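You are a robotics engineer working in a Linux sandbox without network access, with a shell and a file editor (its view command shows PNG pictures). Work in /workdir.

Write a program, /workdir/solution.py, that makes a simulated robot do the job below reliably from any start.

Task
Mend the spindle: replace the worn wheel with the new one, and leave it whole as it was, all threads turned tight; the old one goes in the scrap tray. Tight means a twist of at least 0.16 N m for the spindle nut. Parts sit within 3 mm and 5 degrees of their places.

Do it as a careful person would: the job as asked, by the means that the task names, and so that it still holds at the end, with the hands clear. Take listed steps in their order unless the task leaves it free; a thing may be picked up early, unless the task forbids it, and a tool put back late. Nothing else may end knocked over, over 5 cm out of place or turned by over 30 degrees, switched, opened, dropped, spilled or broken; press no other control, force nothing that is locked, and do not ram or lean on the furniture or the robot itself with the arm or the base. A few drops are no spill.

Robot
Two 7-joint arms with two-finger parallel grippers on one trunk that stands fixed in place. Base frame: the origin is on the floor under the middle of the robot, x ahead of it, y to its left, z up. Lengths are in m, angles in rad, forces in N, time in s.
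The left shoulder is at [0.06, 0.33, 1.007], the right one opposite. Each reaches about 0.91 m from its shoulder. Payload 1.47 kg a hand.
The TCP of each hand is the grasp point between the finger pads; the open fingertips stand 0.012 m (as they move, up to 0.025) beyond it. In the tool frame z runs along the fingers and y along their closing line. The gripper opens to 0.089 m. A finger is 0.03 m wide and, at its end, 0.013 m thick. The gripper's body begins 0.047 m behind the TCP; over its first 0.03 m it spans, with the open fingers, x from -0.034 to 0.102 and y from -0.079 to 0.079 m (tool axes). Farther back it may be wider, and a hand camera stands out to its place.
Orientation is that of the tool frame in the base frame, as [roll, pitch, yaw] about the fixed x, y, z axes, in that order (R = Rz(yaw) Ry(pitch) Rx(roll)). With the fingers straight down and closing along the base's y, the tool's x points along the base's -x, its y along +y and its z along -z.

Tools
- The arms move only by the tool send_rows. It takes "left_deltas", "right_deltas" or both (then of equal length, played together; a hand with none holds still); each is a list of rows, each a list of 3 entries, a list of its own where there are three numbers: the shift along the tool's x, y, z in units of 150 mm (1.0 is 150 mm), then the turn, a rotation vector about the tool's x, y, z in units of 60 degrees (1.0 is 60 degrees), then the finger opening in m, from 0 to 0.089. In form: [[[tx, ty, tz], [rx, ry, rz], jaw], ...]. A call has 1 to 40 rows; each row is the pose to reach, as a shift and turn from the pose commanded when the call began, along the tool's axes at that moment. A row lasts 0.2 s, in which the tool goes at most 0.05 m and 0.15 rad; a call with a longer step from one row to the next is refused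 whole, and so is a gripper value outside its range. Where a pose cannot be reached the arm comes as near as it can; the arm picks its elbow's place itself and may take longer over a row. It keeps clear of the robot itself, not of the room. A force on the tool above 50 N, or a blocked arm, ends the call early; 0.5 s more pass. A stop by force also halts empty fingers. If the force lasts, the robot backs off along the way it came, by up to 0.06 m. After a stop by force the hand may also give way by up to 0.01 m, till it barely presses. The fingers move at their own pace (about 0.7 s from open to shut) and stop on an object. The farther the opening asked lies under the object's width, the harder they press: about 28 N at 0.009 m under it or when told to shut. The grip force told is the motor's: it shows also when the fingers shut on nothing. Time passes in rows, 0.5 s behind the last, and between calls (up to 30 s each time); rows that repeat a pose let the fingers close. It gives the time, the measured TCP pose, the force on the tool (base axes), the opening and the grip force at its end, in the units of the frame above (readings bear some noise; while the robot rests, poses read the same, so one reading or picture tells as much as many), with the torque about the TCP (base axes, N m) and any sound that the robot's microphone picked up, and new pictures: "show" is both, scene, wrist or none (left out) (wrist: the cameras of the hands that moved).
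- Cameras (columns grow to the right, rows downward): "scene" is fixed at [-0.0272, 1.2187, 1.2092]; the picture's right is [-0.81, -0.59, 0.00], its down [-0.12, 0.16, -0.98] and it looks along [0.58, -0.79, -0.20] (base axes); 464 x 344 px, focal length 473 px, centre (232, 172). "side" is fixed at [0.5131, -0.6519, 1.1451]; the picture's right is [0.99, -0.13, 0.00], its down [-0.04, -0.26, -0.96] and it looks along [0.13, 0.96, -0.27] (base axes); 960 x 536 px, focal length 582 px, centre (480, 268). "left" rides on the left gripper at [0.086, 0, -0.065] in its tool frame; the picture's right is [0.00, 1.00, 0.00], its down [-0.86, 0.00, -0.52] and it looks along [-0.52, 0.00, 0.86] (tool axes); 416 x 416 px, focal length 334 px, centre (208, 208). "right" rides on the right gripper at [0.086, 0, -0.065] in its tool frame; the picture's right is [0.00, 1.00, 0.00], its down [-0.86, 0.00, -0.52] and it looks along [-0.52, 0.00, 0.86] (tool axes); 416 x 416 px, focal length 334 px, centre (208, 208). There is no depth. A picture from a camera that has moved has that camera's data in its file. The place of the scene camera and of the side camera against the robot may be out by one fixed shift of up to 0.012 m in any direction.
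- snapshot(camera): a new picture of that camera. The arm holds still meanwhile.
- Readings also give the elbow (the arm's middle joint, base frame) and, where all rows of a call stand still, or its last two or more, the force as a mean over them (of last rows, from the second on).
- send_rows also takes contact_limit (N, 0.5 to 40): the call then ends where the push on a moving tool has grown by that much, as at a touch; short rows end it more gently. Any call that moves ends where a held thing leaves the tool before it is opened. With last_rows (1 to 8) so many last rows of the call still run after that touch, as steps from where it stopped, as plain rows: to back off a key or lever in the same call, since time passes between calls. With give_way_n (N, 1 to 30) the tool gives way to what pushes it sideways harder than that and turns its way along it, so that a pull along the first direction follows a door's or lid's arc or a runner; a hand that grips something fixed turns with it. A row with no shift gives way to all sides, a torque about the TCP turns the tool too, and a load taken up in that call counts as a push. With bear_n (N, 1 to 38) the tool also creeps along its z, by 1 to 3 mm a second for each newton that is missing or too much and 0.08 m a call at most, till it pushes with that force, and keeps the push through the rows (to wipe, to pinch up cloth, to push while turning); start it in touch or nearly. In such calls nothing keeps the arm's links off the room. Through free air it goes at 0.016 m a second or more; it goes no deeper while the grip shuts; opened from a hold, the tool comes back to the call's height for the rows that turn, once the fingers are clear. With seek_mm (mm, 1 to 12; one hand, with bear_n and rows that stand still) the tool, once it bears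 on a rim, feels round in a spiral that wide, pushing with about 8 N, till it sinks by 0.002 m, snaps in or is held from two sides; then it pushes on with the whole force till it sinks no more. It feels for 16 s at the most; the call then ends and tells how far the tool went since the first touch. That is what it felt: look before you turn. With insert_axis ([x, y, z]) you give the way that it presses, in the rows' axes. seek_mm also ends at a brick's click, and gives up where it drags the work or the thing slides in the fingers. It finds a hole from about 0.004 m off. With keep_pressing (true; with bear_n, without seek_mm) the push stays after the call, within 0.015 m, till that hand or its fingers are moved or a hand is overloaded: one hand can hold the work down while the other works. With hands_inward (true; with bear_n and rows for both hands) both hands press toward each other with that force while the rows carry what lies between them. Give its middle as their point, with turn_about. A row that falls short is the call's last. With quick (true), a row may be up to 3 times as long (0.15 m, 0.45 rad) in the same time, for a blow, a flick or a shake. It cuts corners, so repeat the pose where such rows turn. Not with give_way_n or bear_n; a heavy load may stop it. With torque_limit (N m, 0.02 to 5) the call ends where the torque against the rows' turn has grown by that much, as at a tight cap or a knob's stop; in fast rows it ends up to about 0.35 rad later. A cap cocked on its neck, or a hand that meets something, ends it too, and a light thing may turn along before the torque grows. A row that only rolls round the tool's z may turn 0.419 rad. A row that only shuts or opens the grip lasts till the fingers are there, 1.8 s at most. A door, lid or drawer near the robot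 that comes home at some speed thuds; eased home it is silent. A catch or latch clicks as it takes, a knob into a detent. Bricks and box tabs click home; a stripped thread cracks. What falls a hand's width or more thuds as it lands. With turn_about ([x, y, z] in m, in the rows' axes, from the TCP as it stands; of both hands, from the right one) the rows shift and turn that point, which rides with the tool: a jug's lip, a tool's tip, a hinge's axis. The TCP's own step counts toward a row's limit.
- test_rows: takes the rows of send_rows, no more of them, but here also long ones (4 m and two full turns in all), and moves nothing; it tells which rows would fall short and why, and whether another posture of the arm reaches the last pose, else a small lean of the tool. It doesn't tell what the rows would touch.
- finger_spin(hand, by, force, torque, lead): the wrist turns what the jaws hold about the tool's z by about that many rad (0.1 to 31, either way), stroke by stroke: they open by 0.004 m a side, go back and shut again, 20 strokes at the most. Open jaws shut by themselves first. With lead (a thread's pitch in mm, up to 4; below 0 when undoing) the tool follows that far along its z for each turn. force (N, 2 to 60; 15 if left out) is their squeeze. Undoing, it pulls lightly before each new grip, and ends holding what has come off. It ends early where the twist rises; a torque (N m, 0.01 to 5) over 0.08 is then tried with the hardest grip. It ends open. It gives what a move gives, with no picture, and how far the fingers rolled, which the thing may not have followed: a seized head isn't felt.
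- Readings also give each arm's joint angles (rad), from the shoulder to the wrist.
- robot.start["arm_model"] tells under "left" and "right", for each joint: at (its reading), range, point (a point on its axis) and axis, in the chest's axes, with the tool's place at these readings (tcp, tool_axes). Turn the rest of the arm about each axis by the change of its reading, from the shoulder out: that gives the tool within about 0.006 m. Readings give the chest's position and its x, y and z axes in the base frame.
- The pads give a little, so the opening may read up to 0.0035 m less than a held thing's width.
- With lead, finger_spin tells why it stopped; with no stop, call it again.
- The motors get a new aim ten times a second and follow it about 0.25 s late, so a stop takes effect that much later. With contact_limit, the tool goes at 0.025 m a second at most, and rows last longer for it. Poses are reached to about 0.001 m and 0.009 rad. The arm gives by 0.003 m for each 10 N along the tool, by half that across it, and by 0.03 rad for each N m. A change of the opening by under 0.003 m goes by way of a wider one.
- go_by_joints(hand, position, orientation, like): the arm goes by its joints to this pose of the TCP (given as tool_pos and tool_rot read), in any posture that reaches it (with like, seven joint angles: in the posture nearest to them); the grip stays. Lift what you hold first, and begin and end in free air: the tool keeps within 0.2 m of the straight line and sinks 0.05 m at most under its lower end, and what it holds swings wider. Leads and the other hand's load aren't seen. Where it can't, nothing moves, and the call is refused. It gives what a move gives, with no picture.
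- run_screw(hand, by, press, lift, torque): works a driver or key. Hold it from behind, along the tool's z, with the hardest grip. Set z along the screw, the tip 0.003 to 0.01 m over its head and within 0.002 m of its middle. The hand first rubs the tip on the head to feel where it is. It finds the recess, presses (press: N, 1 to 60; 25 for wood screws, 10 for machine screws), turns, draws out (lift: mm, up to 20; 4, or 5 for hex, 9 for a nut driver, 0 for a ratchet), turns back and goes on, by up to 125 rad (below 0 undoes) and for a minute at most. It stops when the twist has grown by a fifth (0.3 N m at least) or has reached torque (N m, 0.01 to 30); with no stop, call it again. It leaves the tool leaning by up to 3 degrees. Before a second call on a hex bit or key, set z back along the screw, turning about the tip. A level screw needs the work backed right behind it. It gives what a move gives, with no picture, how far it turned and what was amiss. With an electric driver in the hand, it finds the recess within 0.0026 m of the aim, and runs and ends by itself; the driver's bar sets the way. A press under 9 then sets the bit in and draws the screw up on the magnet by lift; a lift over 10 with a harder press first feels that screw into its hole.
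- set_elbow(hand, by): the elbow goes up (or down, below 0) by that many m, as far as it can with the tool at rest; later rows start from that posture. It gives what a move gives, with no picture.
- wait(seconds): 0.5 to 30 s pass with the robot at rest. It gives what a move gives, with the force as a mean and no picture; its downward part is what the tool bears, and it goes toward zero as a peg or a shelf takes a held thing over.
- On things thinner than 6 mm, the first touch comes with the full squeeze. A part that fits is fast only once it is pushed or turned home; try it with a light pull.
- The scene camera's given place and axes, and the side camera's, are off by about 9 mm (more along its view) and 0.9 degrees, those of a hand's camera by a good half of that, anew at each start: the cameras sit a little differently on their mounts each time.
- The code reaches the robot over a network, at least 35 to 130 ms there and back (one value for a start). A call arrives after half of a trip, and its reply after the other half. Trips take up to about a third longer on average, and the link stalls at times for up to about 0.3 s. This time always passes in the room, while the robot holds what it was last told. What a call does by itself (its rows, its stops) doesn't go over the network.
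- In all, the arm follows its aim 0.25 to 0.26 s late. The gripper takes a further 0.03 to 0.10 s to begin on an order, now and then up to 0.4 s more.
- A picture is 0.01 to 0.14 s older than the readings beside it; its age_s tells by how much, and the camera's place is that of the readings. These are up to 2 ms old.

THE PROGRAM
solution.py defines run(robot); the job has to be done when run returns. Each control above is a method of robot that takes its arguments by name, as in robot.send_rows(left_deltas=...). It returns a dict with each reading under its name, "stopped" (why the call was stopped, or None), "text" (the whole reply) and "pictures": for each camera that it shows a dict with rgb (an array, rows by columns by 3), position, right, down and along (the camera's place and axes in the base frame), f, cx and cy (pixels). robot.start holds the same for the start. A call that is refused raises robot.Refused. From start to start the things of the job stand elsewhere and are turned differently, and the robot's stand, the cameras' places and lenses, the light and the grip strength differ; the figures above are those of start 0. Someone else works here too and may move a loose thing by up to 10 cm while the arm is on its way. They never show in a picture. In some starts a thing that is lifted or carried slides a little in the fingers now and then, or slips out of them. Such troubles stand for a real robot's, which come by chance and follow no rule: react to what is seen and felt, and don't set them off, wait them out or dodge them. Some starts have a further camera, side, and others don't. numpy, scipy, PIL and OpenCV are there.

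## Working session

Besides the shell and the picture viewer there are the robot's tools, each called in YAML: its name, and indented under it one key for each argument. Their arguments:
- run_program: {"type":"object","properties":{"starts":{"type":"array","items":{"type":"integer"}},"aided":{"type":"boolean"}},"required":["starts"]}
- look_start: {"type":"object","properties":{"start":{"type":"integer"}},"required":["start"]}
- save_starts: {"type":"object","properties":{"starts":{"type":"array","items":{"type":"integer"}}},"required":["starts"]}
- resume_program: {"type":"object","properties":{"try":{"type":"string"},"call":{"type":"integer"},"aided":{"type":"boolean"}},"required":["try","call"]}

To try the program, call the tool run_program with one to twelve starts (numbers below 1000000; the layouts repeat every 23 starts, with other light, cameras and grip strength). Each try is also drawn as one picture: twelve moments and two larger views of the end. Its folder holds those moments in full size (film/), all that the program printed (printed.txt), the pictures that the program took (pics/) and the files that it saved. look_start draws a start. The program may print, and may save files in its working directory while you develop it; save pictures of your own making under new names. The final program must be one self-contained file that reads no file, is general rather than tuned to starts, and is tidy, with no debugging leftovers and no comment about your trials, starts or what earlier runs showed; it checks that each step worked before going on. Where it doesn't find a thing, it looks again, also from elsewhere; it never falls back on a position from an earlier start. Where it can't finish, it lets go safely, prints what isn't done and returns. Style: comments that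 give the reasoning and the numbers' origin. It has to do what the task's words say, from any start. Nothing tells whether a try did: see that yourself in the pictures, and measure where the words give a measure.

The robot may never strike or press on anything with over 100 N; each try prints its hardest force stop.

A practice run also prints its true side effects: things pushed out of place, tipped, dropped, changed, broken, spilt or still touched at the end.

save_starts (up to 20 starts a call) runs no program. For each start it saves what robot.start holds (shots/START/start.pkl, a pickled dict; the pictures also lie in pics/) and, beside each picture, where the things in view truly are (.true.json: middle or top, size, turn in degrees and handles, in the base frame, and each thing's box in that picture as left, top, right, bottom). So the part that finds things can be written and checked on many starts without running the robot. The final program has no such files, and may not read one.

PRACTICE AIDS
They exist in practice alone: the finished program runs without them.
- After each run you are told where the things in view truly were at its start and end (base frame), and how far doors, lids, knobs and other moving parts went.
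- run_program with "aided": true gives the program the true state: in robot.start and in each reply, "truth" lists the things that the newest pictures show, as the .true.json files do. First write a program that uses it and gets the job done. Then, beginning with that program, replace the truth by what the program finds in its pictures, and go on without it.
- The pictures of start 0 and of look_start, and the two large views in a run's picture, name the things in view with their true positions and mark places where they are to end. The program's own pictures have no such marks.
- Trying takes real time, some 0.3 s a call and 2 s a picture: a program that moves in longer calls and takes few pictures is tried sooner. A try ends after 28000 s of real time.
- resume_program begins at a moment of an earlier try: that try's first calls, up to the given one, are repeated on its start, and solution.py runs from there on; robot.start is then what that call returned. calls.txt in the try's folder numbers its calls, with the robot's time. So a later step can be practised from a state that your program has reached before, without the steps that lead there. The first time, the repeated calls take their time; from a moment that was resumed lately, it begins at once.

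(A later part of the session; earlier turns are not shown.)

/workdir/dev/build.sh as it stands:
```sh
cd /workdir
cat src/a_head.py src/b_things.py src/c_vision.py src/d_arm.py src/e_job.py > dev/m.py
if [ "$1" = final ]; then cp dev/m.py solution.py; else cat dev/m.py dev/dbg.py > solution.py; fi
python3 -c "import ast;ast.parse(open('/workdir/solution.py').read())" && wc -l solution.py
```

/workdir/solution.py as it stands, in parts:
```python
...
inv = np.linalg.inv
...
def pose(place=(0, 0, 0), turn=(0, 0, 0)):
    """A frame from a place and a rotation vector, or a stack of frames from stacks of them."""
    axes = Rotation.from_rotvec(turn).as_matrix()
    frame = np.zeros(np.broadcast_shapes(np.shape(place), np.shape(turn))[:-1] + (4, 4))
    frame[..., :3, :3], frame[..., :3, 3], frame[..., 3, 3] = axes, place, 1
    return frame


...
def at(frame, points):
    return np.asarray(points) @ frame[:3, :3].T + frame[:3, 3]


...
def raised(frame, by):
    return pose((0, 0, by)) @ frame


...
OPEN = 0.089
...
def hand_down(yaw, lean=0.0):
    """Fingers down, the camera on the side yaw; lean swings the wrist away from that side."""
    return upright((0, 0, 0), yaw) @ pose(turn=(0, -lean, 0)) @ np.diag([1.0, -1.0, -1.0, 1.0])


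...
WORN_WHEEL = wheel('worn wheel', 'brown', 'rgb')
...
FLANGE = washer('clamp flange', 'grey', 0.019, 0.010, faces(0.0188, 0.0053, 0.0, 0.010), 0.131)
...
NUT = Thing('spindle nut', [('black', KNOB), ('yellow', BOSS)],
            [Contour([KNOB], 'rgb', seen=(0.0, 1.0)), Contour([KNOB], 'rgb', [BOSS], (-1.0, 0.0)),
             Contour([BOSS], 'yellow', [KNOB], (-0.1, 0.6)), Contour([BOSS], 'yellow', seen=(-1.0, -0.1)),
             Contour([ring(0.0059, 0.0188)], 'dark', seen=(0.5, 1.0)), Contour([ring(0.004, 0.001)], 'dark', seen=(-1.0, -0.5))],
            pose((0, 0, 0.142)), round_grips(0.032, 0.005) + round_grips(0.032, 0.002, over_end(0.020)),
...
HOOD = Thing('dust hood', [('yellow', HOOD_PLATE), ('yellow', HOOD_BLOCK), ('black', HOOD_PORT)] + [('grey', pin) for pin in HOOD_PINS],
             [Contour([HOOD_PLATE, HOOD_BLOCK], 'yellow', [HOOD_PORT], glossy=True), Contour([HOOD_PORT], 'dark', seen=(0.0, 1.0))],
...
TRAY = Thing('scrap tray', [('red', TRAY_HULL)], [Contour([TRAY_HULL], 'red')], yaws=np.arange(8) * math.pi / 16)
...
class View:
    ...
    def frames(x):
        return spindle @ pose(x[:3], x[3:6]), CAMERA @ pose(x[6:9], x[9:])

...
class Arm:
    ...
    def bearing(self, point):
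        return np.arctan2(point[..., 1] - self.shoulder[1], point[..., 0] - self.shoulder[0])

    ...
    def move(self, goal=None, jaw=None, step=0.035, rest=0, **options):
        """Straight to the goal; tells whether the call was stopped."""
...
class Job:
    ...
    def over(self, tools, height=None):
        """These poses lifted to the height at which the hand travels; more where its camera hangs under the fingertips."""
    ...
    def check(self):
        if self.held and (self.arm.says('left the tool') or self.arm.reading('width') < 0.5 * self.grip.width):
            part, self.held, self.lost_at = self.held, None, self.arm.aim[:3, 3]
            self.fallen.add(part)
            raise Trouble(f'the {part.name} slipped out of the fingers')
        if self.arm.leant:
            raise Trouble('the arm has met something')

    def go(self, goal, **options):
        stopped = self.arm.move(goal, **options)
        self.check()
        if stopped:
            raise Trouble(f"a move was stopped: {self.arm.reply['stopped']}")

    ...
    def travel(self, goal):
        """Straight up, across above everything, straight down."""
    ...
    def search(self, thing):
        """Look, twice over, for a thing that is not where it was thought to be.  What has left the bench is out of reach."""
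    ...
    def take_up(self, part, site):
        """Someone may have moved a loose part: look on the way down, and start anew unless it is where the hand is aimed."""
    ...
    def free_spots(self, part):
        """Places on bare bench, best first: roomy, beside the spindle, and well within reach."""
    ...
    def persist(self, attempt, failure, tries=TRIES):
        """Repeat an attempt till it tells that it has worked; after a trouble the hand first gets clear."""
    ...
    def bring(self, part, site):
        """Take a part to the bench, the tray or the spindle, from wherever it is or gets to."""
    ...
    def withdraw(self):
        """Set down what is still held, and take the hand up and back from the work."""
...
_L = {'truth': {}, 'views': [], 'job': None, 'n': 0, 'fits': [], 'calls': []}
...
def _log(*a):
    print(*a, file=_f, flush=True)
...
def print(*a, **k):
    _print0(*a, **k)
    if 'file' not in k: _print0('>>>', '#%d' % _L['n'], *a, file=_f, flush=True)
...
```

resume_program:
  try: "028_start18"
  call: 144
  aided: true

```text
start 18: the program ran to its end; ended at 808 s after 298 calls; force stops 6, the hardest at 60 N; side effects: none; picture: runs/030_start18/film.png
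truly, at the start (base frame, m): backing flange middle [0.705, 0.2, 0.82], turned -90.0 degrees; sanding drum middle [0.705, 0.2, 0.834], turned -90.0 degrees; spacer middle [0.705, 0.2, 0.849], turned -90.0 degrees; new wheel middle [0.732, 0.376, 0.748], turned 71.0 degrees; clamp flange middle [0.705, 0.2, 0.876], turned -90.0 degrees; spindle nut middle [0.705, 0.2, 0.892], turned -90.0 degrees; dust hood middle [0.718, 0.2, 0.909], turned -90.0 degrees; worn wheel middle [0.705, 0.2, 0.863], turned -90.0 degrees; scrap top [0.645, -0.1, 0.744], turned -90.0 degrees
truly, at the end (base frame, m): backing flange middle [0.705, 0.2, 0.82], turned -90.0 degrees; sanding drum middle [0.705, 0.2, 0.834], turned -90.0 degrees; spacer middle [0.705, 0.2, 0.849], turned -90.0 degrees; new wheel middle [0.732, 0.376, 0.748], turned 71.0 degrees; clamp flange middle [0.705, 0.2, 0.876], turned -89.0 degrees; spindle nut middle [0.705, 0.2, 0.899], turned -22.0 degrees; dust hood middle [0.638, 0.494, 0.755], turned -26.0 degrees; worn wheel middle [0.705, 0.2, 0.863], turned -89.0 degrees; scrap top [0.645, -0.1, 0.744], turned -90.0 degrees; scrap tray middle [0.645, -0.1, 0.755], turned -90.0 degrees
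ck (most recent call last):
  File "solution.py", line 1772, in run
    try: _run0(_Proxy(robot))
         ~~~~~^^^^^^^^^^^^^^^
  File "solution.py", line 1788, in _run0
    j.bring(p,_ST['site']); j.withdraw()
    ~~~~~~~^^^^^^^^^^^^^^^
  File "solution.py", line 1712, in w
    out = fn(self, *a, **k)
  File "solution.py", line 1615, in bring
    self.persist(attempt, f'the {part.name} could not be brought to the {site}')
    ~~~~~~~~~~~~^^^^^^^^^^^^^^^^^^^^^^^^^^^^^^^^^^^^^^^^^^^^^^^^^^^^^^^^^^^^^^^^
  File "solution.py", line 1578, in persist
    if attempt():
       ~~~~~~~^^
  File "solution.py", line 1608, in attempt
    self.search(part)
    ~~~~~~~~~~~^^^^^^
  File "solution.py", line 1712, in w
    out = fn(self, *a, **k)
  File "solution.py", line 1287, in search
    raise GiveUp(f'the {thing.name} is nowhere to be seen')
<run_path>.GiveUp: the worn wheel is nowhere to be seen
```

```bash
cd /workdir && grep -c "force" runs/030_start18/log.txt; grep -n -i "stop" runs/030_start18/calls.txt | head -8 | cut -c1-150; cat > dev/x_many.py <<'E'

# ======== practice only: drops the hood on the bench and the worn wheel over the tray, again and again
def _drop(j, part, place, height, tilt_):
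    g = _L['rng']
    while not j.held:
        j.persist(lambda: (part in j.frames or j.search(part), j.take_up(part, 'bench'), j.held)[-1], 'no hold')
    try:
        j.travel(j.over(pose(place) @ hand_down(j.arm.bearing(place) + g.uniform(-1, 1), g.uniform(0, tilt_))))
        j.go(raised(j.arm.aim, place[2] + height - j.arm.aim[2, 3]))
        j.arm.move(jaw=j.grip.width + 0.006); j.arm.move(jaw=0.0)
        _log('XDROP', part.name, at(inv(j.spindle), j.arm.aim[:3, 3]) * 1000)
        j.check()
    except Trouble as t:
        print('x', t); j.arm.move(j.over(j.arm.aim), jaw=None if j.held else OPEN)
def _run0(robot):
    g = _L['rng'] = np.random.default_rng(int(abs(robot.start['pictures']['scene']['position'][0]) * 1e5) + XSEED)
    j = Job(robot); j.persist(j.survey, 'survey', 3)
    try:
        for k in range(3):
            spots = list(j.free_spots(HOOD))[:2]
            _drop(j, HOOD, spots[g.integers(2)][:3, 3], g.uniform(0.15, 0.24), 0.7)
            j.bring(HOOD, 'spindle')
        for p in (HOOD, NUT, FLANGE): j.bring(p, 'bench')
        for k in range(3):
            _drop(j, WORN_WHEEL, at(j.frames[TRAY], (*g.uniform(-0.035, 0.035, 2), 0)), g.uniform(0.12, 0.2), 0.3)
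            j.bring(WORN_WHEEL, 'tray')
    except GiveUp as e: print('Stopped', e)
    j.withdraw()
E
bash dev/build.sh; echo "XSEED=3" >> solution.py; cat dev/x_many.py >> solution.py
```

```text
0
1777 solution.py
```

run_program:
  starts: [0,1,2,3,5,6,7,13,17,19]
  aided: true

```text
start 0: the program ran to its end; ended at 1017 s after 552 calls; force stops 0; side effects: rh worn was dropped, not set down; picture: runs/031_start0/film.png
truly, at the start (base frame, m): backing flange middle [0.705, 0.25, 0.82], turned -90.0 degrees; sanding drum middle [0.705, 0.25, 0.834], turned -90.0 degrees; spacer middle [0.705, 0.25, 0.849], turned -90.0 degrees; new wheel middle [0.629, 0.422, 0.748], turned 120.0 degrees; clamp flange middle [0.705, 0.25, 0.876], turned -90.0 degrees; spindle nut middle [0.705, 0.25, 0.892], turned -90.0 degrees; dust hood middle [0.718, 0.25, 0.909], turned -90.0 degrees; worn wheel middle [0.705, 0.25, 0.863], turned -90.0 degrees; scrap top [0.645, -0.05, 0.744], turned -90.0 degrees
truly, at the end (base frame, m): backing flange middle [0.705, 0.25, 0.82], turned -90.0 degrees; sanding drum middle [0.705, 0.25, 0.834], turned -90.0 degrees; spacer middle [0.705, 0.25, 0.849], turned -90.0 degrees; new wheel middle [0.629, 0.418, 0.748], turned 118.0 degrees; clamp flange middle [0.687, 0.374, 0.745], turned -34.0 degrees; spindle nut middle [0.648, 0.107, 0.75], turned -91.0 degrees; dust hood middle [0.641, 0.573, 0.755], turned -26.0 degrees; worn wheel middle [0.645, -0.048, 0.752], turned -24.0 degrees; scrap top [0.645, -0.049, 0.744], turned -90.0 degrees
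x the dust hood slipped out of the fingers
x the dust hood slipped out of the fingers
x the dust hood slipped out of the fingers
x the worn wheel slipped out of the fingers
x the worn wheel slipped out of the fingers
x the worn wheel slipped out of the fingers

start 1: the program ran to its end; ended at 910 s after 503 calls; force stops 0; side effects: rh worn was dropped, not set down; picture: runs/031_start1/film.png
truly, at the start (base frame, m): backing flange middle [0.705, 0.2, 0.82], turned -90.0 degrees; sanding drum middle [0.705, 0.2, 0.834], turned -90.0 degrees; spacer middle [0.705, 0.2, 0.849], turned -90.0 degrees; new wheel middle [0.62, 0.335, 0.748], turned -51.0 degrees; clamp flange middle [0.705, 0.2, 0.876], turned -90.0 degrees; spindle nut middle [0.705, 0.2, 0.892], turned -90.0 degrees; dust hood middle [0.718, 0.2, 0.909], turned -90.0 degrees; worn wheel middle [0.705, 0.2, 0.863], turned -90.0 degrees; scrap top [0.645, -0.1, 0.744], turned -90.0 degrees
truly, at the end (base frame, m): backing flange middle [0.705, 0.2, 0.82], turned -90.0 degrees; sanding drum middle [0.705, 0.2, 0.834], turned -90.0 degrees; spacer middle [0.705, 0.2, 0.849], turned -90.0 degrees; new wheel middle [0.62, 0.335, 0.748], turned -51.0 degrees; clamp flange middle [0.69, 0.32, 0.745], turned 31.0 degrees; spindle nut middle [0.632, 0.059, 0.75], turned -88.0 degrees; dust hood middle [0.673, 0.479, 0.755], turned -26.0 degrees; worn wheel middle [0.646, -0.099, 0.752], turned 91.0 degrees; scrap top [0.645, -0.1, 0.744], turned -90.0 degrees
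x the dust hood slipped out of the fingers
x the dust hood slipped out of the fingers
x the dust hood slipped out of the fingers
x the worn wheel slipped out of the fingers
x the worn wheel slipped out of the fingers
x the worn wheel slipped out of the fingers

start 2: the program ran to its end; ended at 928 s after 546 calls; force stops 0; side effects: rh worn was dropped, not set down; picture: runs/031_start2/film.png
truly, at the start (base frame, m): backing flange middle [0.705, 0.2, 0.82], turned -90.0 degrees; sanding drum middle [0.705, 0.2, 0.834], turned -90.0 degrees; spacer middle [0.705, 0.2, 0.849], turned -90.0 degrees; new wheel middle [0.738, 0.378, 0.748], turned -133.0 degrees; clamp flange middle [0.705, 0.2, 0.876], turned -90.0 degrees; spindle nut middle [0.705, 0.2, 0.892], turned -90.0 degrees; dust hood middle [0.718, 0.2, 0.909], turned -90.0 degrees; worn wheel middle [0.705, 0.2, 0.863], turned -90.0 degrees; scrap top [0.645, -0.1, 0.744], turned -90.0 degrees; scrap tray middle [0.645, -0.1, 0.755], turned -90.0 degrees
truly, at the end (base frame, m): backing flange middle [0.705, 0.2, 0.82], turned -90.0 degrees; sanding drum middle [0.705, 0.2, 0.834], turned -90.0 degrees; spacer middle [0.705, 0.2, 0.849], turned -90.0 degrees; new wheel middle [0.738, 0.378, 0.748], turned -133.0 degrees; clamp flange middle [0.628, 0.06, 0.745], turned -90.0 degrees; spindle nut middle [0.646, 0.343, 0.75], turned -90.0 degrees; dust hood middle [0.635, 0.488, 0.755], turned -25.0 degrees; worn wheel middle [0.655, -0.103, 0.752], turned -79.0 degrees; scrap top [0.653, -0.102, 0.744], turned -90.0 degrees
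x the dust hood slipped out of the fingers
Setting it down for a new grip: the hold on the dust hood is not good enough to fit it.
Trying again: the dust hood has slid in the fingers.
Setting it down for a new grip: the hold on the dust hood is not good enough to fit it.
Trying again: the dust hood has slid in the fingers.
Setting it down for a new grip: the hold on the dust hood is not good enough to fit it.
Trying again: the dust hood has slid in the fingers.
Setting it down for a new grip: the hold on the dust hood is not good enough to fit it.
Trying again: the dust hood has slid in the fingers.
Setting it down for a new grip: the hold on the dust hood is not good enough to fit it.
x the dust hood slipped out of the fingers
x the dust hood slipped out of the fingers
x the worn wheel slipped out of the fingers
x the worn wheel slipped out of the fingers
x the worn wheel slipped out of the fingers

start 3: the program ran to its end; ended at 1005 s after 563 calls; force stops 0; side effects: rh worn was dropped, not set down; picture: runs/031_start3/film.png
truly, at the start (base frame, m): backing flange middle [0.705, 0.25, 0.82], turned -90.0 degrees; sanding drum middle [0.705, 0.25, 0.834], turned -90.0 degrees; spacer middle [0.705, 0.25, 0.849], turned -90.0 degrees; new wheel middle [0.629, 0.395, 0.748], turned 121.0 degrees; clamp flange middle [0.705, 0.25, 0.876], turned -90.0 degrees; spindle nut middle [0.705, 0.25, 0.892], turned -90.0 degrees; dust hood middle [0.718, 0.25, 0.909], turned -90.0 degrees; worn wheel middle [0.705, 0.25, 0.863], turned -90.0 degrees; scrap top [0.645, -0.05, 0.744], turned -90.0 degrees
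truly, at the end (base frame, m): backing flange middle [0.705, 0.25, 0.82], turned -90.0 degrees; sanding drum middle [0.705, 0.25, 0.834], turned -90.0 degrees; spacer middle [0.705, 0.25, 0.849], turned -90.0 degrees; new wheel middle [0.629, 0.395, 0.748], turned 121.0 degrees; clamp flange middle [0.577, 0.25, 0.745], turned -130.0 degrees; spindle nut middle [0.649, 0.108, 0.75], turned -100.0 degrees; dust hood middle [0.635, 0.533, 0.755], turned -39.0 degrees; worn wheel middle [0.647, -0.051, 0.752], turned -112.0 degrees; scrap top [0.646, -0.051, 0.744], turned -90.0 degrees
x the dust hood slipped out of the fingers
Trying again: the dust hood slipped out of the fingers.
x the dust hood slipped out of the fingers
x the dust hood slipped out of the fingers
Trying again: the dust hood slipped out of the fingers.
x the worn wheel slipped out of the fingers
x the worn wheel slipped out of the fingers
x the worn wheel slipped out of the fingers

start 5: the program ran to its end; ended at 1041 s after 634 calls; force stops 0; side effects: rh worn was dropped, not set down; picture: runs/031_start5/film.png
truly, at the start (base frame, m): backing flange middle [0.711, -0.286, 0.82], turned -135.0 degrees; sanding drum middle [0.711, -0.286, 0.834], turned -135.0 degrees; spacer middle [0.711, -0.286, 0.849], turned -135.0 degrees; new wheel middle [0.863, -0.062, 0.748], turned 102.0 degrees; clamp flange middle [0.711, -0.286, 0.876], turned -135.0 degrees; spindle nut middle [0.711, -0.286, 0.892], turned -135.0 degrees; dust hood middle [0.72, -0.295, 0.909], turned -135.0 degrees; worn wheel middle [0.711, -0.286, 0.863], turned -135.0 degrees; scrap top [0.456, -0.456, 0.744], turned -135.0 degrees; scrap tray middle [0.456, -0.456, 0.755], turned -135.0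 degrees
truly, at the end (base frame, m): backing flange middle [0.711, -0.286, 0.82], turned -135.0 degrees; sanding drum middle [0.711, -0.286, 0.834], turned -135.0 degrees; spacer middle [0.711, -0.286, 0.849], turned -135.0 degrees; new wheel middle [0.863, -0.062, 0.748], turned 102.0 degrees; clamp flange middle [0.549, -0.325, 0.745], turned -135.0 degrees; spindle nut middle [0.609, -0.388, 0.75], turned -113.0 degrees; dust hood middle [0.537, -0.641, 0.755], turned 134.0 degrees; worn wheel middle [0.457, -0.456, 0.752], turned 69.0 degrees; scrap top [0.456, -0.456, 0.744], turned -135.0 degrees
x the dust hood slipped out of the fingers
x the dust hood slipped out of the fingers
x the dust hood slipped out of the fingers
Setting it down for a new grip: the hold on the dust hood is not good enough to fit it.
Setting it down for a new grip: the hold on the dust hood is not good enough to fit it.
Setting it down for a new grip: the hold on the dust hood is not good enough to fit it.
Trying again: the dust hood does not snap into the column.
Trying again: the dust hood has slid in the fingers.
Setting it down for a new grip: the grip on the dust hood does not serve where it is to go.
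x the worn wheel slipped out of the fingers
x the worn wheel slipped out of the fingers
Trying again: the worn wheel has slid in the fingers.
x the worn wheel slipped out of the fingers

start 6: the program ran to its end; ended at 976 s after 567 calls; force stops 0; side effects: rh worn was dropped, not set down; rh hood was dropped, not set down; picture: runs/031_start6/film.png
truly, at the start (base frame, m): backing flange middle [0.705, 0.25, 0.82], turned -90.0 degrees; sanding drum middle [0.705, 0.25, 0.834], turned -90.0 degrees; spacer middle [0.705, 0.25, 0.849], turned -90.0 degrees; new wheel middle [0.586, 0.352, 0.748], turned -52.0 degrees; clamp flange middle [0.705, 0.25, 0.876], turned -90.0 degrees; spindle nut middle [0.705, 0.25, 0.892], turned -90.0 degrees; dust hood middle [0.718, 0.25, 0.909], turned -90.0 degrees; worn wheel middle [0.705, 0.25, 0.863], turned -90.0 degrees; scrap top [0.645, -0.05, 0.744], turned -90.0 degrees
truly, at the end (base frame, m): backing flange middle [0.705, 0.25, 0.82], turned -90.0 degrees; sanding drum middle [0.705, 0.25, 0.834], turned -90.0 degrees; spacer middle [0.705, 0.25, 0.849], turned -90.0 degrees; new wheel middle [0.586, 0.352, 0.748], turned -52.0 degrees; clamp flange middle [0.688, 0.381, 0.745], turned -58.0 degrees; spindle nut middle [0.649, 0.107, 0.75], turned -89.0 degrees; dust hood middle [0.674, 0.48, 0.755], turned -26.0 degrees; worn wheel middle [0.642, -0.049, 0.752], turned -100.0 degrees; scrap top [0.644, -0.049, 0.744], turned -91.0 degrees
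x the dust hood slipped out of the fingers
x the dust hood slipped out of the fingers
Setting it down for a new grip: the hold on the dust hood is not good enough to fit it.
Setting it down for a new grip: the hold on the dust hood is not good enough to fit it.
x the dust hood slipped out of the fingers
x the worn wheel slipped out of the fingers
x the worn wheel slipped out of the fingers
x the worn wheel slipped out of the fingers

start 7: the program ran to its end; ended at 1066 s after 587 calls; force stops 0; side effects: rh worn was dropped, not set down; rh hood was dropped, not set down; picture: runs/031_start7/film.png
truly, at the start (base frame, m): backing flange middle [0.705, 0.2, 0.82], turned -90.0 degrees; sanding drum middle [0.705, 0.2, 0.834], turned -90.0 degrees; spacer middle [0.705, 0.2, 0.849], turned -90.0 degrees; new wheel middle [0.676, 0.416, 0.748], turned 100.0 degrees; clamp flange middle [0.705, 0.2, 0.876], turned -90.0 degrees; spindle nut middle [0.705, 0.2, 0.892], turned -90.0 degrees; dust hood middle [0.718, 0.2, 0.909], turned -90.0 degrees; worn wheel middle [0.705, 0.2, 0.863], turned -90.0 degrees; scrap top [0.645, -0.1, 0.744], turned -90.0 degrees
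truly, at the end (base frame, m): backing flange middle [0.705, 0.2, 0.82], turned -90.0 degrees; sanding drum middle [0.705, 0.2, 0.834], turned -90.0 degrees; spacer middle [0.705, 0.2, 0.849], turned -90.0 degrees; new wheel middle [0.676, 0.416, 0.748], turned 100.0 degrees; clamp flange middle [0.633, 0.335, 0.745], turned -91.0 degrees; spindle nut middle [0.63, 0.059, 0.75], turned -88.0 degrees; dust hood middle [0.647, 0.563, 0.755], turned -25.0 degrees; worn wheel middle [0.642, -0.102, 0.752], turned -89.0 degrees; scrap top [0.642, -0.101, 0.744], turned -91.0 degrees
x the dust hood slipped out of the fingers
Setting it down for a new grip: the hold on the dust hood is not good enough to fit it.
Setting it down for a new grip: the hold on the dust hood is not good enough to fit it.
x the dust hood slipped out of the fingers
x the dust hood slipped out of the fingers
x the worn wheel slipped out of the fingers
x the worn wheel slipped out of the fingers
x the worn wheel slipped out of the fingers

start 13: the program ran to its end; ended at 911 s after 520 calls; force stops 0; side effects: rh worn was dropped, not set down; rh hood was dropped, not set down; picture: runs/031_start13/film.png
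truly, at the start (base frame, m): backing flange middle [0.711, -0.286, 0.82], turned -135.0 degrees; sanding drum middle [0.711, -0.286, 0.834], turned -135.0 degrees; new wheel middle [0.882, -0.285, 0.748], turned -138.0 degrees; clamp flange middle [0.711, -0.286, 0.876], turned -135.0 degrees; spindle nut middle [0.711, -0.286, 0.892], turned -135.0 degrees; dust hood middle [0.72, -0.295, 0.909], turned -135.0 degrees; worn wheel middle [0.711, -0.286, 0.863], turned -135.0 degrees; scrap top [0.456, -0.456, 0.744], turned -135.0 degrees; scrap tray middle [0.456, -0.456, 0.755], turned -135.0 degrees
truly, at the end (base frame, m): backing flange middle [0.711, -0.286, 0.82], turned -135.0 degrees; sanding drum middle [0.711, -0.286, 0.834], turned -135.0 degrees; spacer middle [0.711, -0.286, 0.849], turned -135.0 degrees; new wheel middle [0.882, -0.285, 0.748], turned -138.0 degrees; clamp flange middle [0.551, -0.322, 0.745], turned -135.0 degrees; spindle nut middle [0.609, -0.388, 0.75], turned -114.0 degrees; dust hood middle [0.541, -0.641, 0.755], turned 160.0 degrees; worn wheel middle [0.455, -0.455, 0.752], turned 144.0 degrees; scrap top [0.454, -0.456, 0.744], turned -135.0 degrees
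x the dust hood slipped out of the fingers
x the dust hood slipped out of the fingers
x the dust hood slipped out of the fingers
x the worn wheel slipped out of the fingers
x the worn wheel slipped out of the fingers
x the worn wheel slipped out of the fingers

start 17: the program ran to its end; ended at 1058 s after 593 calls; force stops 0; side effects: rh worn was dropped, not set down; rh hood was dropped, not set down; picture: runs/031_start17/film.png
truly, at the start (base frame, m): backing flange middle [0.705, 0.2, 0.82], turned -90.0 degrees; sanding drum middle [0.705, 0.2, 0.834], turned -90.0 degrees; spacer middle [0.705, 0.2, 0.849], turned -90.0 degrees; new wheel middle [0.612, 0.408, 0.748], turned 44.0 degrees; clamp flange middle [0.705, 0.2, 0.876], turned -90.0 degrees; spindle nut middle [0.705, 0.2, 0.892], turned -90.0 degrees; dust hood middle [0.718, 0.2, 0.909], turned -90.0 degrees; worn wheel middle [0.705, 0.2, 0.863], turned -90.0 degrees; scrap top [0.645, -0.1, 0.744], turned -90.0 degrees
truly, at the end (base frame, m): backing flange middle [0.705, 0.2, 0.82], turned -90.0 degrees; sanding drum middle [0.705, 0.2, 0.834], turned -90.0 degrees; spacer middle [0.705, 0.2, 0.849], turned -90.0 degrees; new wheel middle [0.612, 0.408, 0.748], turned 44.0 degrees; clamp flange middle [0.631, 0.06, 0.745], turned -90.0 degrees; spindle nut middle [0.687, 0.345, 0.75], turned -91.0 degrees; dust hood middle [0.649, 0.554, 0.755], turned -154.0 degrees; worn wheel middle [0.646, -0.102, 0.752], turned 11.0 degrees; scrap top [0.645, -0.101, 0.744], turned -90.0 degrees
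x the dust hood slipped out of the fingers
Trying again: the dust hood has slid in the fingers.
x the dust hood slipped out of the fingers
Trying again: the dust hood has slid in the fingers.
x the dust hood slipped out of the fingers
Trying again: the dust hood slipped out of the fingers.
x the worn wheel slipped out of the fingers
x the worn wheel slipped out of the fingers
x the worn wheel slipped out of the fingers
Trying again: the worn wheel slipped out of the fingers.

start 19: the program ran to its end; ended at 938 s after 513 calls; force stops 0; side effects: rh worn was dropped, not set down; picture: runs/031_start19/film.png
truly, at the start (base frame, m): backing flange middle [0.705, 0.2, 0.82], turned -90.0 degrees; sanding drum middle [0.705, 0.2, 0.834], turned -90.0 degrees; spacer middle [0.705, 0.2, 0.849], turned -90.0 degrees; new wheel middle [0.597, 0.427, 0.748], turned 162.0 degrees; clamp flange middle [0.705, 0.2, 0.876], turned -90.0 degrees; spindle nut middle [0.705, 0.2, 0.892], turned -90.0 degrees; dust hood middle [0.718, 0.2, 0.909], turned -90.0 degrees; worn wheel middle [0.705, 0.2, 0.863], turned -90.0 degrees; scrap top [0.645, -0.1, 0.744], turned -90.0 degrees
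truly, at the end (base frame, m): backing flange middle [0.705, 0.2, 0.82], turned -90.0 degrees; sanding drum middle [0.705, 0.2, 0.834], turned -90.0 degrees; spacer middle [0.705, 0.2, 0.849], turned -90.0 degrees; new wheel middle [0.597, 0.427, 0.748], turned 162.0 degrees; clamp flange middle [0.628, 0.059, 0.745], turned -89.0 degrees; spindle nut middle [0.689, 0.344, 0.75], turned -90.0 degrees; dust hood middle [0.644, 0.569, 0.755], turned -25.0 degrees; worn wheel middle [0.647, -0.1, 0.752], turned -35.0 degrees; scrap top [0.645, -0.101, 0.744], turned -90.0 degrees
x the dust hood slipped out of the fingers
x the dust hood slipped out of the fingers
x the dust hood slipped out of the fingers
x the worn wheel slipped out of the fingers
x the worn wheel slipped out of the fingers
x the worn wheel slipped out of the fingers
```

```bash
cd /workdir && ls && ls dev && wc -l src/*.py && cat dev/build.sh dev/sum.sh dev/sh.sh dev/x_many.py
```

```text
dev
pics
runs
shots
solution.py
src
src_v1
start0
v
arm_model0.pkl
ba0.py
base.py
build.sh
dbg.py
drops.py
e1.py
e10.py
e2.py
e3.py
e4.py
e5.py
e6.py
e7.py
e8.py
e9.py
ed.py
fit_hood.py
fit_hood2.py
fit_hood3.py
fit_hood4.py
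fk.py
kin.py
last.sh
lg.sh
m.py
off.py
rbuild.py
sh.sh
sheet.py
stats.py
sum.sh
t1.py
t_13.py
t_a.py
t_drop.py
t_ev.py
t_hh.py
t_hold.py
t_plan.py
t_reg.py
t_tray.py
t_tune.py
tmp_a.py
tmp_b.py
vis.py
x_drop.py
x_many.py
xbuild.sh
  124 src/a_head.py
  178 src/b_things.py
  365 src/c_vision.py
  130 src/d_arm.py
  874 src/e_job.py
 1671 total
cd /workdir
cat src/a_head.py src/b_things.py src/c_vision.py src/d_arm.py src/e_job.py > dev/m.py
if [ "$1" = final ]; then cp dev/m.py solution.py; else cat dev/m.py dev/dbg.py > solution.py; fi
python3 -c "import ast;ast.parse(open('/workdir/solution.py').read())" && wc -l solution.py
# usage: sum.sh PREFIX [width] [maxlines]
for r in /workdir/runs/$1_start*; do echo "== $(basename $r) $(tail -1 $r/log.txt) oor $(grep -c 'out of reach' $r/log.txt) refused $(grep -c REFUSED $r/log.txt) leant $(grep -c leant $r/log.txt)"; grep -h "XDROP\|>>>\|recognise.*True [2-9]\|recognise.*False [2-9]\|lowered at tilt \([2-9][0-9]\|1[0-9][0-9]\|10\) \|draw_out" $r/log.txt | sed -e 's/  */ /g; s/spindle nut/nut/g; s/clamp flange/flange/g; s/dust hood/hood/g; s/array//; s/Trying again: the//; s/Setting it down for a new grip/REGRIP/; s/ out of the fingers//; s/ age 0//; s/ in the fingers//; s/True [0-9] \[[^]]*\]//; s/true \[[^]]*\]//; s/the grip on the \(.*\) does not serve where it is to go/\1 grip/; s/>>> //; s/recognise/rec/' | cut -c1-${2:-110} | head -${3:-14}; done
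# usage: sh.sh RUN fromcall tocall [width]
awk -v a=$2 -v b=$3 '{ if (match($0,/#[0-9]+/)) n=substr($0,RSTART+1,RLENGTH-1)+0; if (n>=a && n<=b) print }' /workdir/runs/$1/log.txt | sed -e 's/stopped in row \([0-9]*\) ([a-z]* hand)/row\1/; s/send_rows {}//; s/ age 0//; s/  */ /g; s/spindle nut/nut/g; s/clamp flange/flange/g; s/dust hood/hood/g; s/array//; s/hand out of reach, approached as far as the arm can/OOR/; s/(1 is at the shoulder)//' | cut -c1-${4:-190}

# ======== practice only: drops the hood on the bench and the worn wheel over the tray, again and again
def _drop(j, part, place, height, tilt_):
    g = _L['rng']
    while not j.held:
        j.persist(lambda: (part in j.frames or j.search(part), j.take_up(part, 'bench'), j.held)[-1], 'no hold')
    try:
        j.travel(j.over(pose(place) @ hand_down(j.arm.bearing(place) + g.uniform(-1, 1), g.uniform(0, tilt_))))
        j.go(raised(j.arm.aim, place[2] + height - j.arm.aim[2, 3]))
        j.arm.move(jaw=j.grip.width + 0.006); j.arm.move(jaw=0.0)
        _log('XDROP', part.name, at(inv(j.spindle), j.arm.aim[:3, 3]) * 1000)
        j.check()
    except Trouble as t:
        print('x', t); j.arm.move(j.over(j.arm.aim), jaw=None if j.held else OPEN)
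def _run0(robot):
    g = _L['rng'] = np.random.default_rng(int(abs(robot.start['pictures']['scene']['position'][0]) * 1e5) + XSEED)
    j = Job(robot); j.persist(j.survey, 'survey', 3)
    try:
        for k in range(3):
            spots = list(j.free_spots(HOOD))[:2]
            _drop(j, HOOD, spots[g.integers(2)][:3, 3], g.uniform(0.15, 0.24), 0.7)
            j.bring(HOOD, 'spindle')
        for p in (HOOD, NUT, FLANGE): j.bring(p, 'bench')
        for k in range(3):
            _drop(j, WORN_WHEEL, at(j.frames[TRAY], (*g.uniform(-0.035, 0.035, 2), 0)), g.uniform(0.12, 0.2), 0.3)
            j.bring(WORN_WHEEL, 'tray')
    except GiveUp as e: print('Stopped', e)
    j.withdraw()
```

```bash
cd /workdir && cat src/a_head.py src/b_things.py
```

```text
"""Replace the worn wheel on the spindle by the new one.

The arm nearer to the spindle does the whole job.  It first looks at the dust
hood from all round, which gives both the spindle's place and the true seat of
its own camera, and maps the bench.  Hood, nut and clamp flange then go to free
spots on the bench and the worn wheel into the scrap tray; the new wheel,
flange, nut and hood go on in the reverse order.  Every part is found anew just
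before it is gripped, measured in the fingers before it is put anywhere, and
looked at again once it is let go, so a part that was moved, has slid or has
fallen is simply taken up again from where it is.

Lengths are in m and angles in rad.  A frame is a 4 x 4 matrix in the base
frame unless said otherwise; a body is the corner points of a convex solid.
"""
import functools
import itertools
import math
from collections import namedtuple

import cv2
import numpy as np
from scipy.spatial import ConvexHull
from scipy.spatial.transform import Rotation

inv = np.linalg.inv
RANDOM = np.random.default_rng(0)


class Trouble(Exception):
    """A step did not work; it may be tried again."""


class BadGrip(Trouble):
    """The part has to be set down and gripped anew."""


class GiveUp(Exception):
    """The job cannot be finished."""


# ---------------------------------------------------------------- frames and bodies

def pose(place=(0, 0, 0), turn=(0, 0, 0)):
    """A frame from a place and a rotation vector, or a stack of frames from stacks of them."""
    axes = Rotation.from_rotvec(turn).as_matrix()
    frame = np.zeros(np.broadcast_shapes(np.shape(place), np.shape(turn))[:-1] + (4, 4))
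    frame[..., :3, :3], frame[..., :3, 3], frame[..., 3, 3] = axes, place, 1
    return frame


def upright(place, yaw):
    return pose(place, (0, 0, yaw))


def at(frame, points):
    return np.asarray(points) @ frame[:3, :3].T + frame[:3, 3]


def placed(frame, bodies):
    return [at(frame, body) for body in bodies]


def raised(frame, by):
    return pose((0, 0, by)) @ frame


def way_between(start, goal):
    """The shift and the rotation vector, in the start's axes, that lead to the goal."""
    way = inv(start) @ goal
    return way[:3, 3], Rotation.from_matrix(way[:3, :3]).as_rotvec()


def heading(frame):
    return np.arctan2(frame[..., 1, 0], frame[..., 0, 0])


def tilt(frame):
    return math.acos(np.clip(frame[2, 2], -1, 1))


def angle_between(one, other):
    return np.arccos(np.clip(((one[..., :3, :3] * other[..., :3, :3]).sum((-2, -1)) - 1) / 2, -1, 1))


def wrap(angle):
    return (angle + math.pi) % math.tau - math.pi


def apart(one, other):
    """Level distance between the origins of two frames."""
    return math.hypot(*(one[:2, 3] - other[:2, 3]))


def ring(radius, z, x=0.0, y=0.0):
    angle = np.linspace(0, math.tau, 32, endpoint=False)
    return np.c_[x + radius * np.cos(angle), y + radius * np.sin(angle), np.full(32, z)]


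def drum(radius, low, high, x=0.0, y=0.0):
    return np.vstack([ring(radius, low, x, y), ring(radius, high, x, y)])


def box(xs, ys, zs, corner=0.0):
    """A box, its upright edges rounded with the radius corner."""
    arc = ring(corner, 0.0)[:, :2] if corner else np.zeros((1, 2))
    plan = np.vstack([arc + (x, y) for x in (xs[0] + corner, xs[1] - corner)
                      for y in (ys[0] + corner, ys[1] - corner)])
    return np.vstack([np.c_[plan, np.full(len(plan), z)] for z in zs])


def skin(bodies, count=300):
    """Points spread evenly over the outside of these bodies, their normals, and which body each lies on."""
    hulls = [ConvexHull(body) for body in bodies]
    corners = np.vstack([hull.points[hull.simplices] for hull in hulls])
    normals = np.vstack([hull.equations[:, :3] for hull in hulls])
    owners = np.concatenate([np.full(hull.nsimplex, k) for k, hull in enumerate(hulls)])
    area = np.cumsum(np.linalg.norm(np.cross(corners[:, 1] - corners[:, 0], corners[:, 2] - corners[:, 0]), axis=1))
    pick = np.searchsorted(area, (np.arange(count) + 0.5) * area[-1] / count)
    points = np.einsum('nk,nkj->nj', RANDOM.dirichlet((1, 1, 1), count), corners[pick])
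    beyond = np.c_[points + 0.001 * normals[pick], np.ones(count)]
    outside = np.all([(beyond @ hull.equations.T).max(1) > 0 for hull in hulls], 0)
    return points[outside], normals[pick][outside], owners[pick][outside]


# ---------------------------------------------------------------- the hand
# Sizes are from the robot's description and from pictures of one hand by the other.

OPEN = 0.089
PAD = 0.015             # half the width of a finger
WIDE = 0.030            # the fingers come down this much wider than a part,
SPARE = 0.012           # or this much where room is short, and open by this much to let it go
CAMERA = pose((0.086, 0, -0.065)) @ pose(turn=(0, -math.asin(0.5166), 0)) @ pose(turn=(0, 0, math.pi / 2))
CAMERA_CORNER = np.array([0.107, 0.0, -0.055])
HAND_BODY = [((-0.035, 0.035), (-0.080, 0.080), (-0.165, -0.047)),      # housing and outer links
             ((0.035, 0.107), (-0.016, 0.016), (-0.125, -0.055)),       # camera on its stalk
             ((-0.056, -0.035), (-0.020, 0.020), (-0.118, -0.078)),     # box on the back
             ((-0.038, 0.038), (-0.038, 0.038), (-0.290, -0.165))]      # wrist


def fingertip(width):
    """How far the tips stand beyond the TCP: each finger swings on a 55 mm link, from 12 mm when open to 25 mm."""
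    return math.sqrt(0.055 ** 2 - (0.0355 - (0.0886 - width) / 2) ** 2) - 0.030


def finger_spans(opening, tip):
    """Both fingers as boxes in the tool frame: 13 mm thick for the last 40 mm, 30 mm at the knuckle."""
    return [((-PAD, PAD), sorted((side * opening / 2, side * (opening / 2 + thick))), zs)
            for side in (-1, 1) for thick, zs in ((0.013, (tip - 0.04, tip)), (0.030, (-0.047, tip - 0.04)))]


@functools.lru_cache(maxsize=None)
def hand_points(width, spare):
    """Points under 1 cm apart all through the hand, and where its fingers pass as they shut from spare more than width."""
    points = []
    for spans in HAND_BODY + [spans for more in {spare, min(spare, SPARE)} for spans in finger_spans(width + more, fingertip(width))]:
        axes = [np.linspace(low, high, 2 + int((high - low) / 0.01)) for low, high in spans]
        points.append(np.stack(np.meshgrid(*axes), -1).reshape(-1, 3))
    x, y, z = np.vstack(points).T
    # The full width is that of the 18 mm thin outer links; from them the body tapers to the housing's 106 mm.
    half = 0.080 - 0.4 * np.maximum(0, -0.072 - z) - np.maximum(0, np.abs(x) - 0.009)
    return np.c_[x, np.sign(y) * np.minimum(np.abs(y), np.maximum(half, 0.053 + (z > -0.047))), z]


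def hand_down(yaw, lean=0.0):
    """Fingers down, the camera on the side yaw; lean swings the wrist away from that side."""
    return upright((0, 0, 0), yaw) @ pose(turn=(0, -lean, 0)) @ np.diag([1.0, -1.0, -1.0, 1.0])


def grip_round(width, tips, lean):
    """The tool's pose on an upright round piece.  A leaning pad holds with its lower corner, which is kept at height tips."""
    corner = np.interp(lean, (0, math.pi / 4, math.pi / 2), (-PAD, -0.001, 0.009))
    return pose((corner, 0, tips)) @ hand_down(0, lean) @ pose((PAD, 0, -fingertip(width)))


# ---------------------------------------------------------------- the things of the job
# Sizes are the parts' own, measured with the hand camera and the fingers.

# An outline that shows in a picture: the bodies' silhouette, where the channel (see View)
# drops from inside to outside, but for what the cover hides.  It shows while the cosine
# between the thing's z and the way to the camera lies in the range seen.  A glossy
# body's faces mirror the room at a grazing angle, so its outline is unsure behind them.
Contour = namedtuple('Contour', 'bodies channel cover seen glossy', defaults=[(), (-1.0, 1.0), False])
ABOVE, BELOW = (0.25, 1.0), (-1.0, -0.25)

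# The spindle's frame lies on the shaft's axis at bench level, x toward the column.
SHAFT_TIP = 0.155
BASE_PLATE = box((-0.060, 0.075), (-0.075, 0.075), (0.0, 0.008), 0.002)
MOTOR = box((-0.037, 0.037), (-0.037, 0.037), (0.008, 0.070))
COLUMN = box((0.045, 0.061), (-0.050, 0.050), (0.008, 0.151), 0.002)
SANDING_DRUM = drum(0.025, 0.070, 0.103)
SPACER = drum(0.012, 0.103, 0.115)
SHAFT = drum(0.005, 0.115, SHAFT_TIP)
SPINDLE = [BASE_PLATE, MOTOR, COLUMN, SANDING_DRUM, SPACER, SHAFT]
SPINDLE_COLOURS = ['black', 'grey', 'grey', 'brown', 'grey', 'grey']


# A way to hold a part: the tool's pose in the part's frame, the width between the fingers, how much
# it is disliked, whether the part can be fitted with it, and how much wider the fingers come down.
Grip = namedtuple('Grip', 'tool width cost firm spare', defaults=[True, WIDE])
ROLLS = [np.eye(4), pose(turn=(0, 0, math.pi))]
SPINS = pose(turn=np.radians(np.arange(-176, 181, 4))[:, None] * (0, 0, 1))


class Thing:
    """A loose thing, made of (colour, body) pieces.  Its origin is the middle of the foot of its round piece.

    Likes are the turns that leave it as it was.  Pitches lists the ways it can lie, the proper one
    first, each with the angles about its y (in degrees) at which it may be let go to lie so.
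    """

    def __init__(self, name, pieces, contours, seat=None, grips=(), likes=np.eye(4)[None], pitches=((0,),), yaws=(0.0,)):
        self.name, self.contours, self.likes = name, contours, likes
        self.grips = [*grips, *(grip._replace(cost=grip.cost + 2, spare=SPARE) for grip in grips)]
        self.colours, self.bodies = zip(*pieces)
        self.seat = seat        # its place, in the spindle's frame
        self.yaws = yaws        # the headings that look different
        self.skin = skin(self.bodies)
        self.corners = np.vstack(self.bodies)
        self.centre = (self.corners.min(0) + self.corners.max(0)) / 2
        self.radius = np.linalg.norm(self.corners - self.centre, axis=1).max()
        self.rests = [[self.lying(pose(turn=(0, math.radians(pitch), 0))) for pitch in way] for way in pitches]
        self.rest = self.rests[0][0]
        self.height = at(self.rest, self.corners)[:, 2].max()

    def lying(self, frame):
        """This frame shifted so that the thing touches the ground, with its centre over the origin."""
        frame = pose(-at(frame, self.centre)) @ frame
        return raised(frame, -at(frame, self.corners)[:, 2].min())


def over_end(height):
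    return pose((0, 0, height), (math.pi, 0, 0))


def round_grips(width, tips, end=np.eye(4), cost=0.0):
    """Grips across a round piece from one end, with the wrist toward the part's -x and the camera on either side."""
    return [Grip(end @ grip_round(width, tips, lean) @ roll, width, cost + lean + 0.3 * k)
            for lean in np.radians(np.arange(0, 91, 5)) for k, roll in enumerate(ROLLS)]


def faces(radius, bore, low, high):
    """The rims of a part's two like faces and of its bore, whose dark begins under a 1.5 mm chamfer."""
    return [contour for z, inward, seen in ((high, -1, ABOVE), (low, 1, BELOW))
            for contour in (Contour([ring(radius, z + 0.0003 * inward)], 'rgb', seen=seen),
                            Contour([ring(bore, z + 0.0015 * inward)], 'dark', seen=seen))]


def washer(name, colour, radius, height, contours, seat):
    """A flat part with like faces.  It is gripped down to 2 mm over its foot; by its upper half where it leans on something."""
    return Thing(name, [(colour, drum(radius, 0.0, height))], contours, pose((0, 0, seat)),
                 round_grips(2 * radius, 0.002) + round_grips(2 * radius, height / 2, cost=1.5),
                 np.vstack([SPINS, over_end(height) @ SPINS]), ((0, 30),))


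def wheel(name, colour, channel):
    # The bristles thin out in their last 1.5 mm and are 2 mm lower than the hub on either side.
    contours = [Contour([drum(0.0275, 0.002, 0.014)], channel)] + faces(0.016, 0.0053, 0.0, 0.016)
    return washer(name, colour, 0.029, 0.016, contours, 0.115)


WORN_WHEEL = wheel('worn wheel', 'brown', 'rgb')
NEW_WHEEL = wheel('new wheel', 'yellow', 'yellow')
FLANGE = washer('clamp flange', 'grey', 0.019, 0.010, faces(0.0188, 0.0053, 0.0, 0.010), 0.131)

# The nut is a black knob on a brass boss.  Set down 20 degrees short of upright, or 10 short of its side, it drops the rest.
KNOB, BOSS = drum(0.016, 0.006, 0.0195), drum(0.010, 0.0, 0.006)
NUT = Thing('spindle nut', [('black', KNOB), ('yellow', BOSS)],
            [Contour([KNOB], 'rgb', seen=(0.0, 1.0)), Contour([KNOB], 'rgb', [BOSS], (-1.0, 0.0)),
             Contour([BOSS], 'yellow', [KNOB], (-0.1, 0.6)), Contour([BOSS], 'yellow', seen=(-1.0, -0.1)),
             Contour([ring(0.0059, 0.0188)], 'dark', seen=(0.5, 1.0)), Contour([ring(0.004, 0.001)], 'dark', seen=(-1.0, -0.5))],
            pose((0, 0, 0.142)), round_grips(0.032, 0.005) + round_grips(0.032, 0.002, over_end(0.020)),
            SPINS, ((0, 10, 20), (90, 100), (180,)))
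PITCH = 0.00125
NUT_LOOSE = 0.007       # the nut drops onto its thread this far over its seat

# The hood lies on its pins and its front edge, and drops back onto them from up to 35 degrees.
# Tumbled, it stands on its back and its hose port, on the port alone, or on the port and one side.
HOOD_PORT = drum(0.014, 0.0, 0.0243)
HOOD_PLATE = np.vstack([drum(0.036, -0.0047, -0.0003, -0.036), box((0.0, 0.014), (-0.036, 0.036), (-0.0047, -0.0003))])
HOOD_BLOCK = box((0.009, 0.025), (-0.050, 0.050), (-0.0205, -0.0003), 0.002)
HOOD_PINS = [drum(0.003, -0.0295, -0.0205, 0.017, y) for y in (-0.039, 0.039)]
# Pressed home, it swings in the fingers unless they shut on the port well across the line of its pins.
PORT_GRIPS = [Grip(upright((0, 0, 0), yaw) @ grip_round(0.028, 0.003, lean), 0.028, 4 * max(0.0, 1 - abs(yaw)) + lean)
              for yaw in np.radians(np.arange(-165, 181, 15)) for lean in np.radians(np.arange(0, 51, 5))]
# To be turned over it is held across its plate, where both the block and the front edge clear the hand.
PLATE_GRIPS = [Grip(pose((-0.033, 0, -0.0025)) @ hand_down(0, lean) @ roll, 0.072, 4.0, False)
               for lean in np.radians(np.arange(0, 181, 5)) for roll in ROLLS]
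# Lying on one side it is held across its block, 25 mm toward the upper end, and stood on its port.
BLOCK_GRIPS = [grip._replace(firm=False) for yaw in (-math.pi / 2, math.pi / 2)
               for grip in round_grips(0.016, 0.002, upright((0.017, 0, 0), yaw) @ pose((-0.025, 0, 0)) @ over_end(-0.0047), 5.0)]
HOOD = Thing('dust hood', [('yellow', HOOD_PLATE), ('yellow', HOOD_BLOCK), ('black', HOOD_PORT)] + [('grey', pin) for pin in HOOD_PINS],
             [Contour([HOOD_PLATE, HOOD_BLOCK], 'yellow', [HOOD_PORT], glossy=True), Contour([HOOD_PORT], 'dark', seen=(0.0, 1.0))],
             pose((0.036, 0, 0.1715)), PORT_GRIPS + PLATE_GRIPS + BLOCK_GRIPS,
             pitches=((-16, 0, 15, 25), (114,), (180,)), yaws=np.arange(24) * math.tau / 24)

TRAY_FLOOR = 0.004
TRAY_HULL = box((-0.065, 0.065), (-0.065, 0.065), (0.0, 0.030), 0.010)
TRAY_WALLS = [at(upright((0, 0, 0), k * math.pi / 2), box((0.060, 0.065), (-0.065, 0.065), (0.0, 0.030)))
              for k in range(4)]
TRAY = Thing('scrap tray', [('red', TRAY_HULL)], [Contour([TRAY_HULL], 'red')], yaws=np.arange(8) * math.pi / 16)
```

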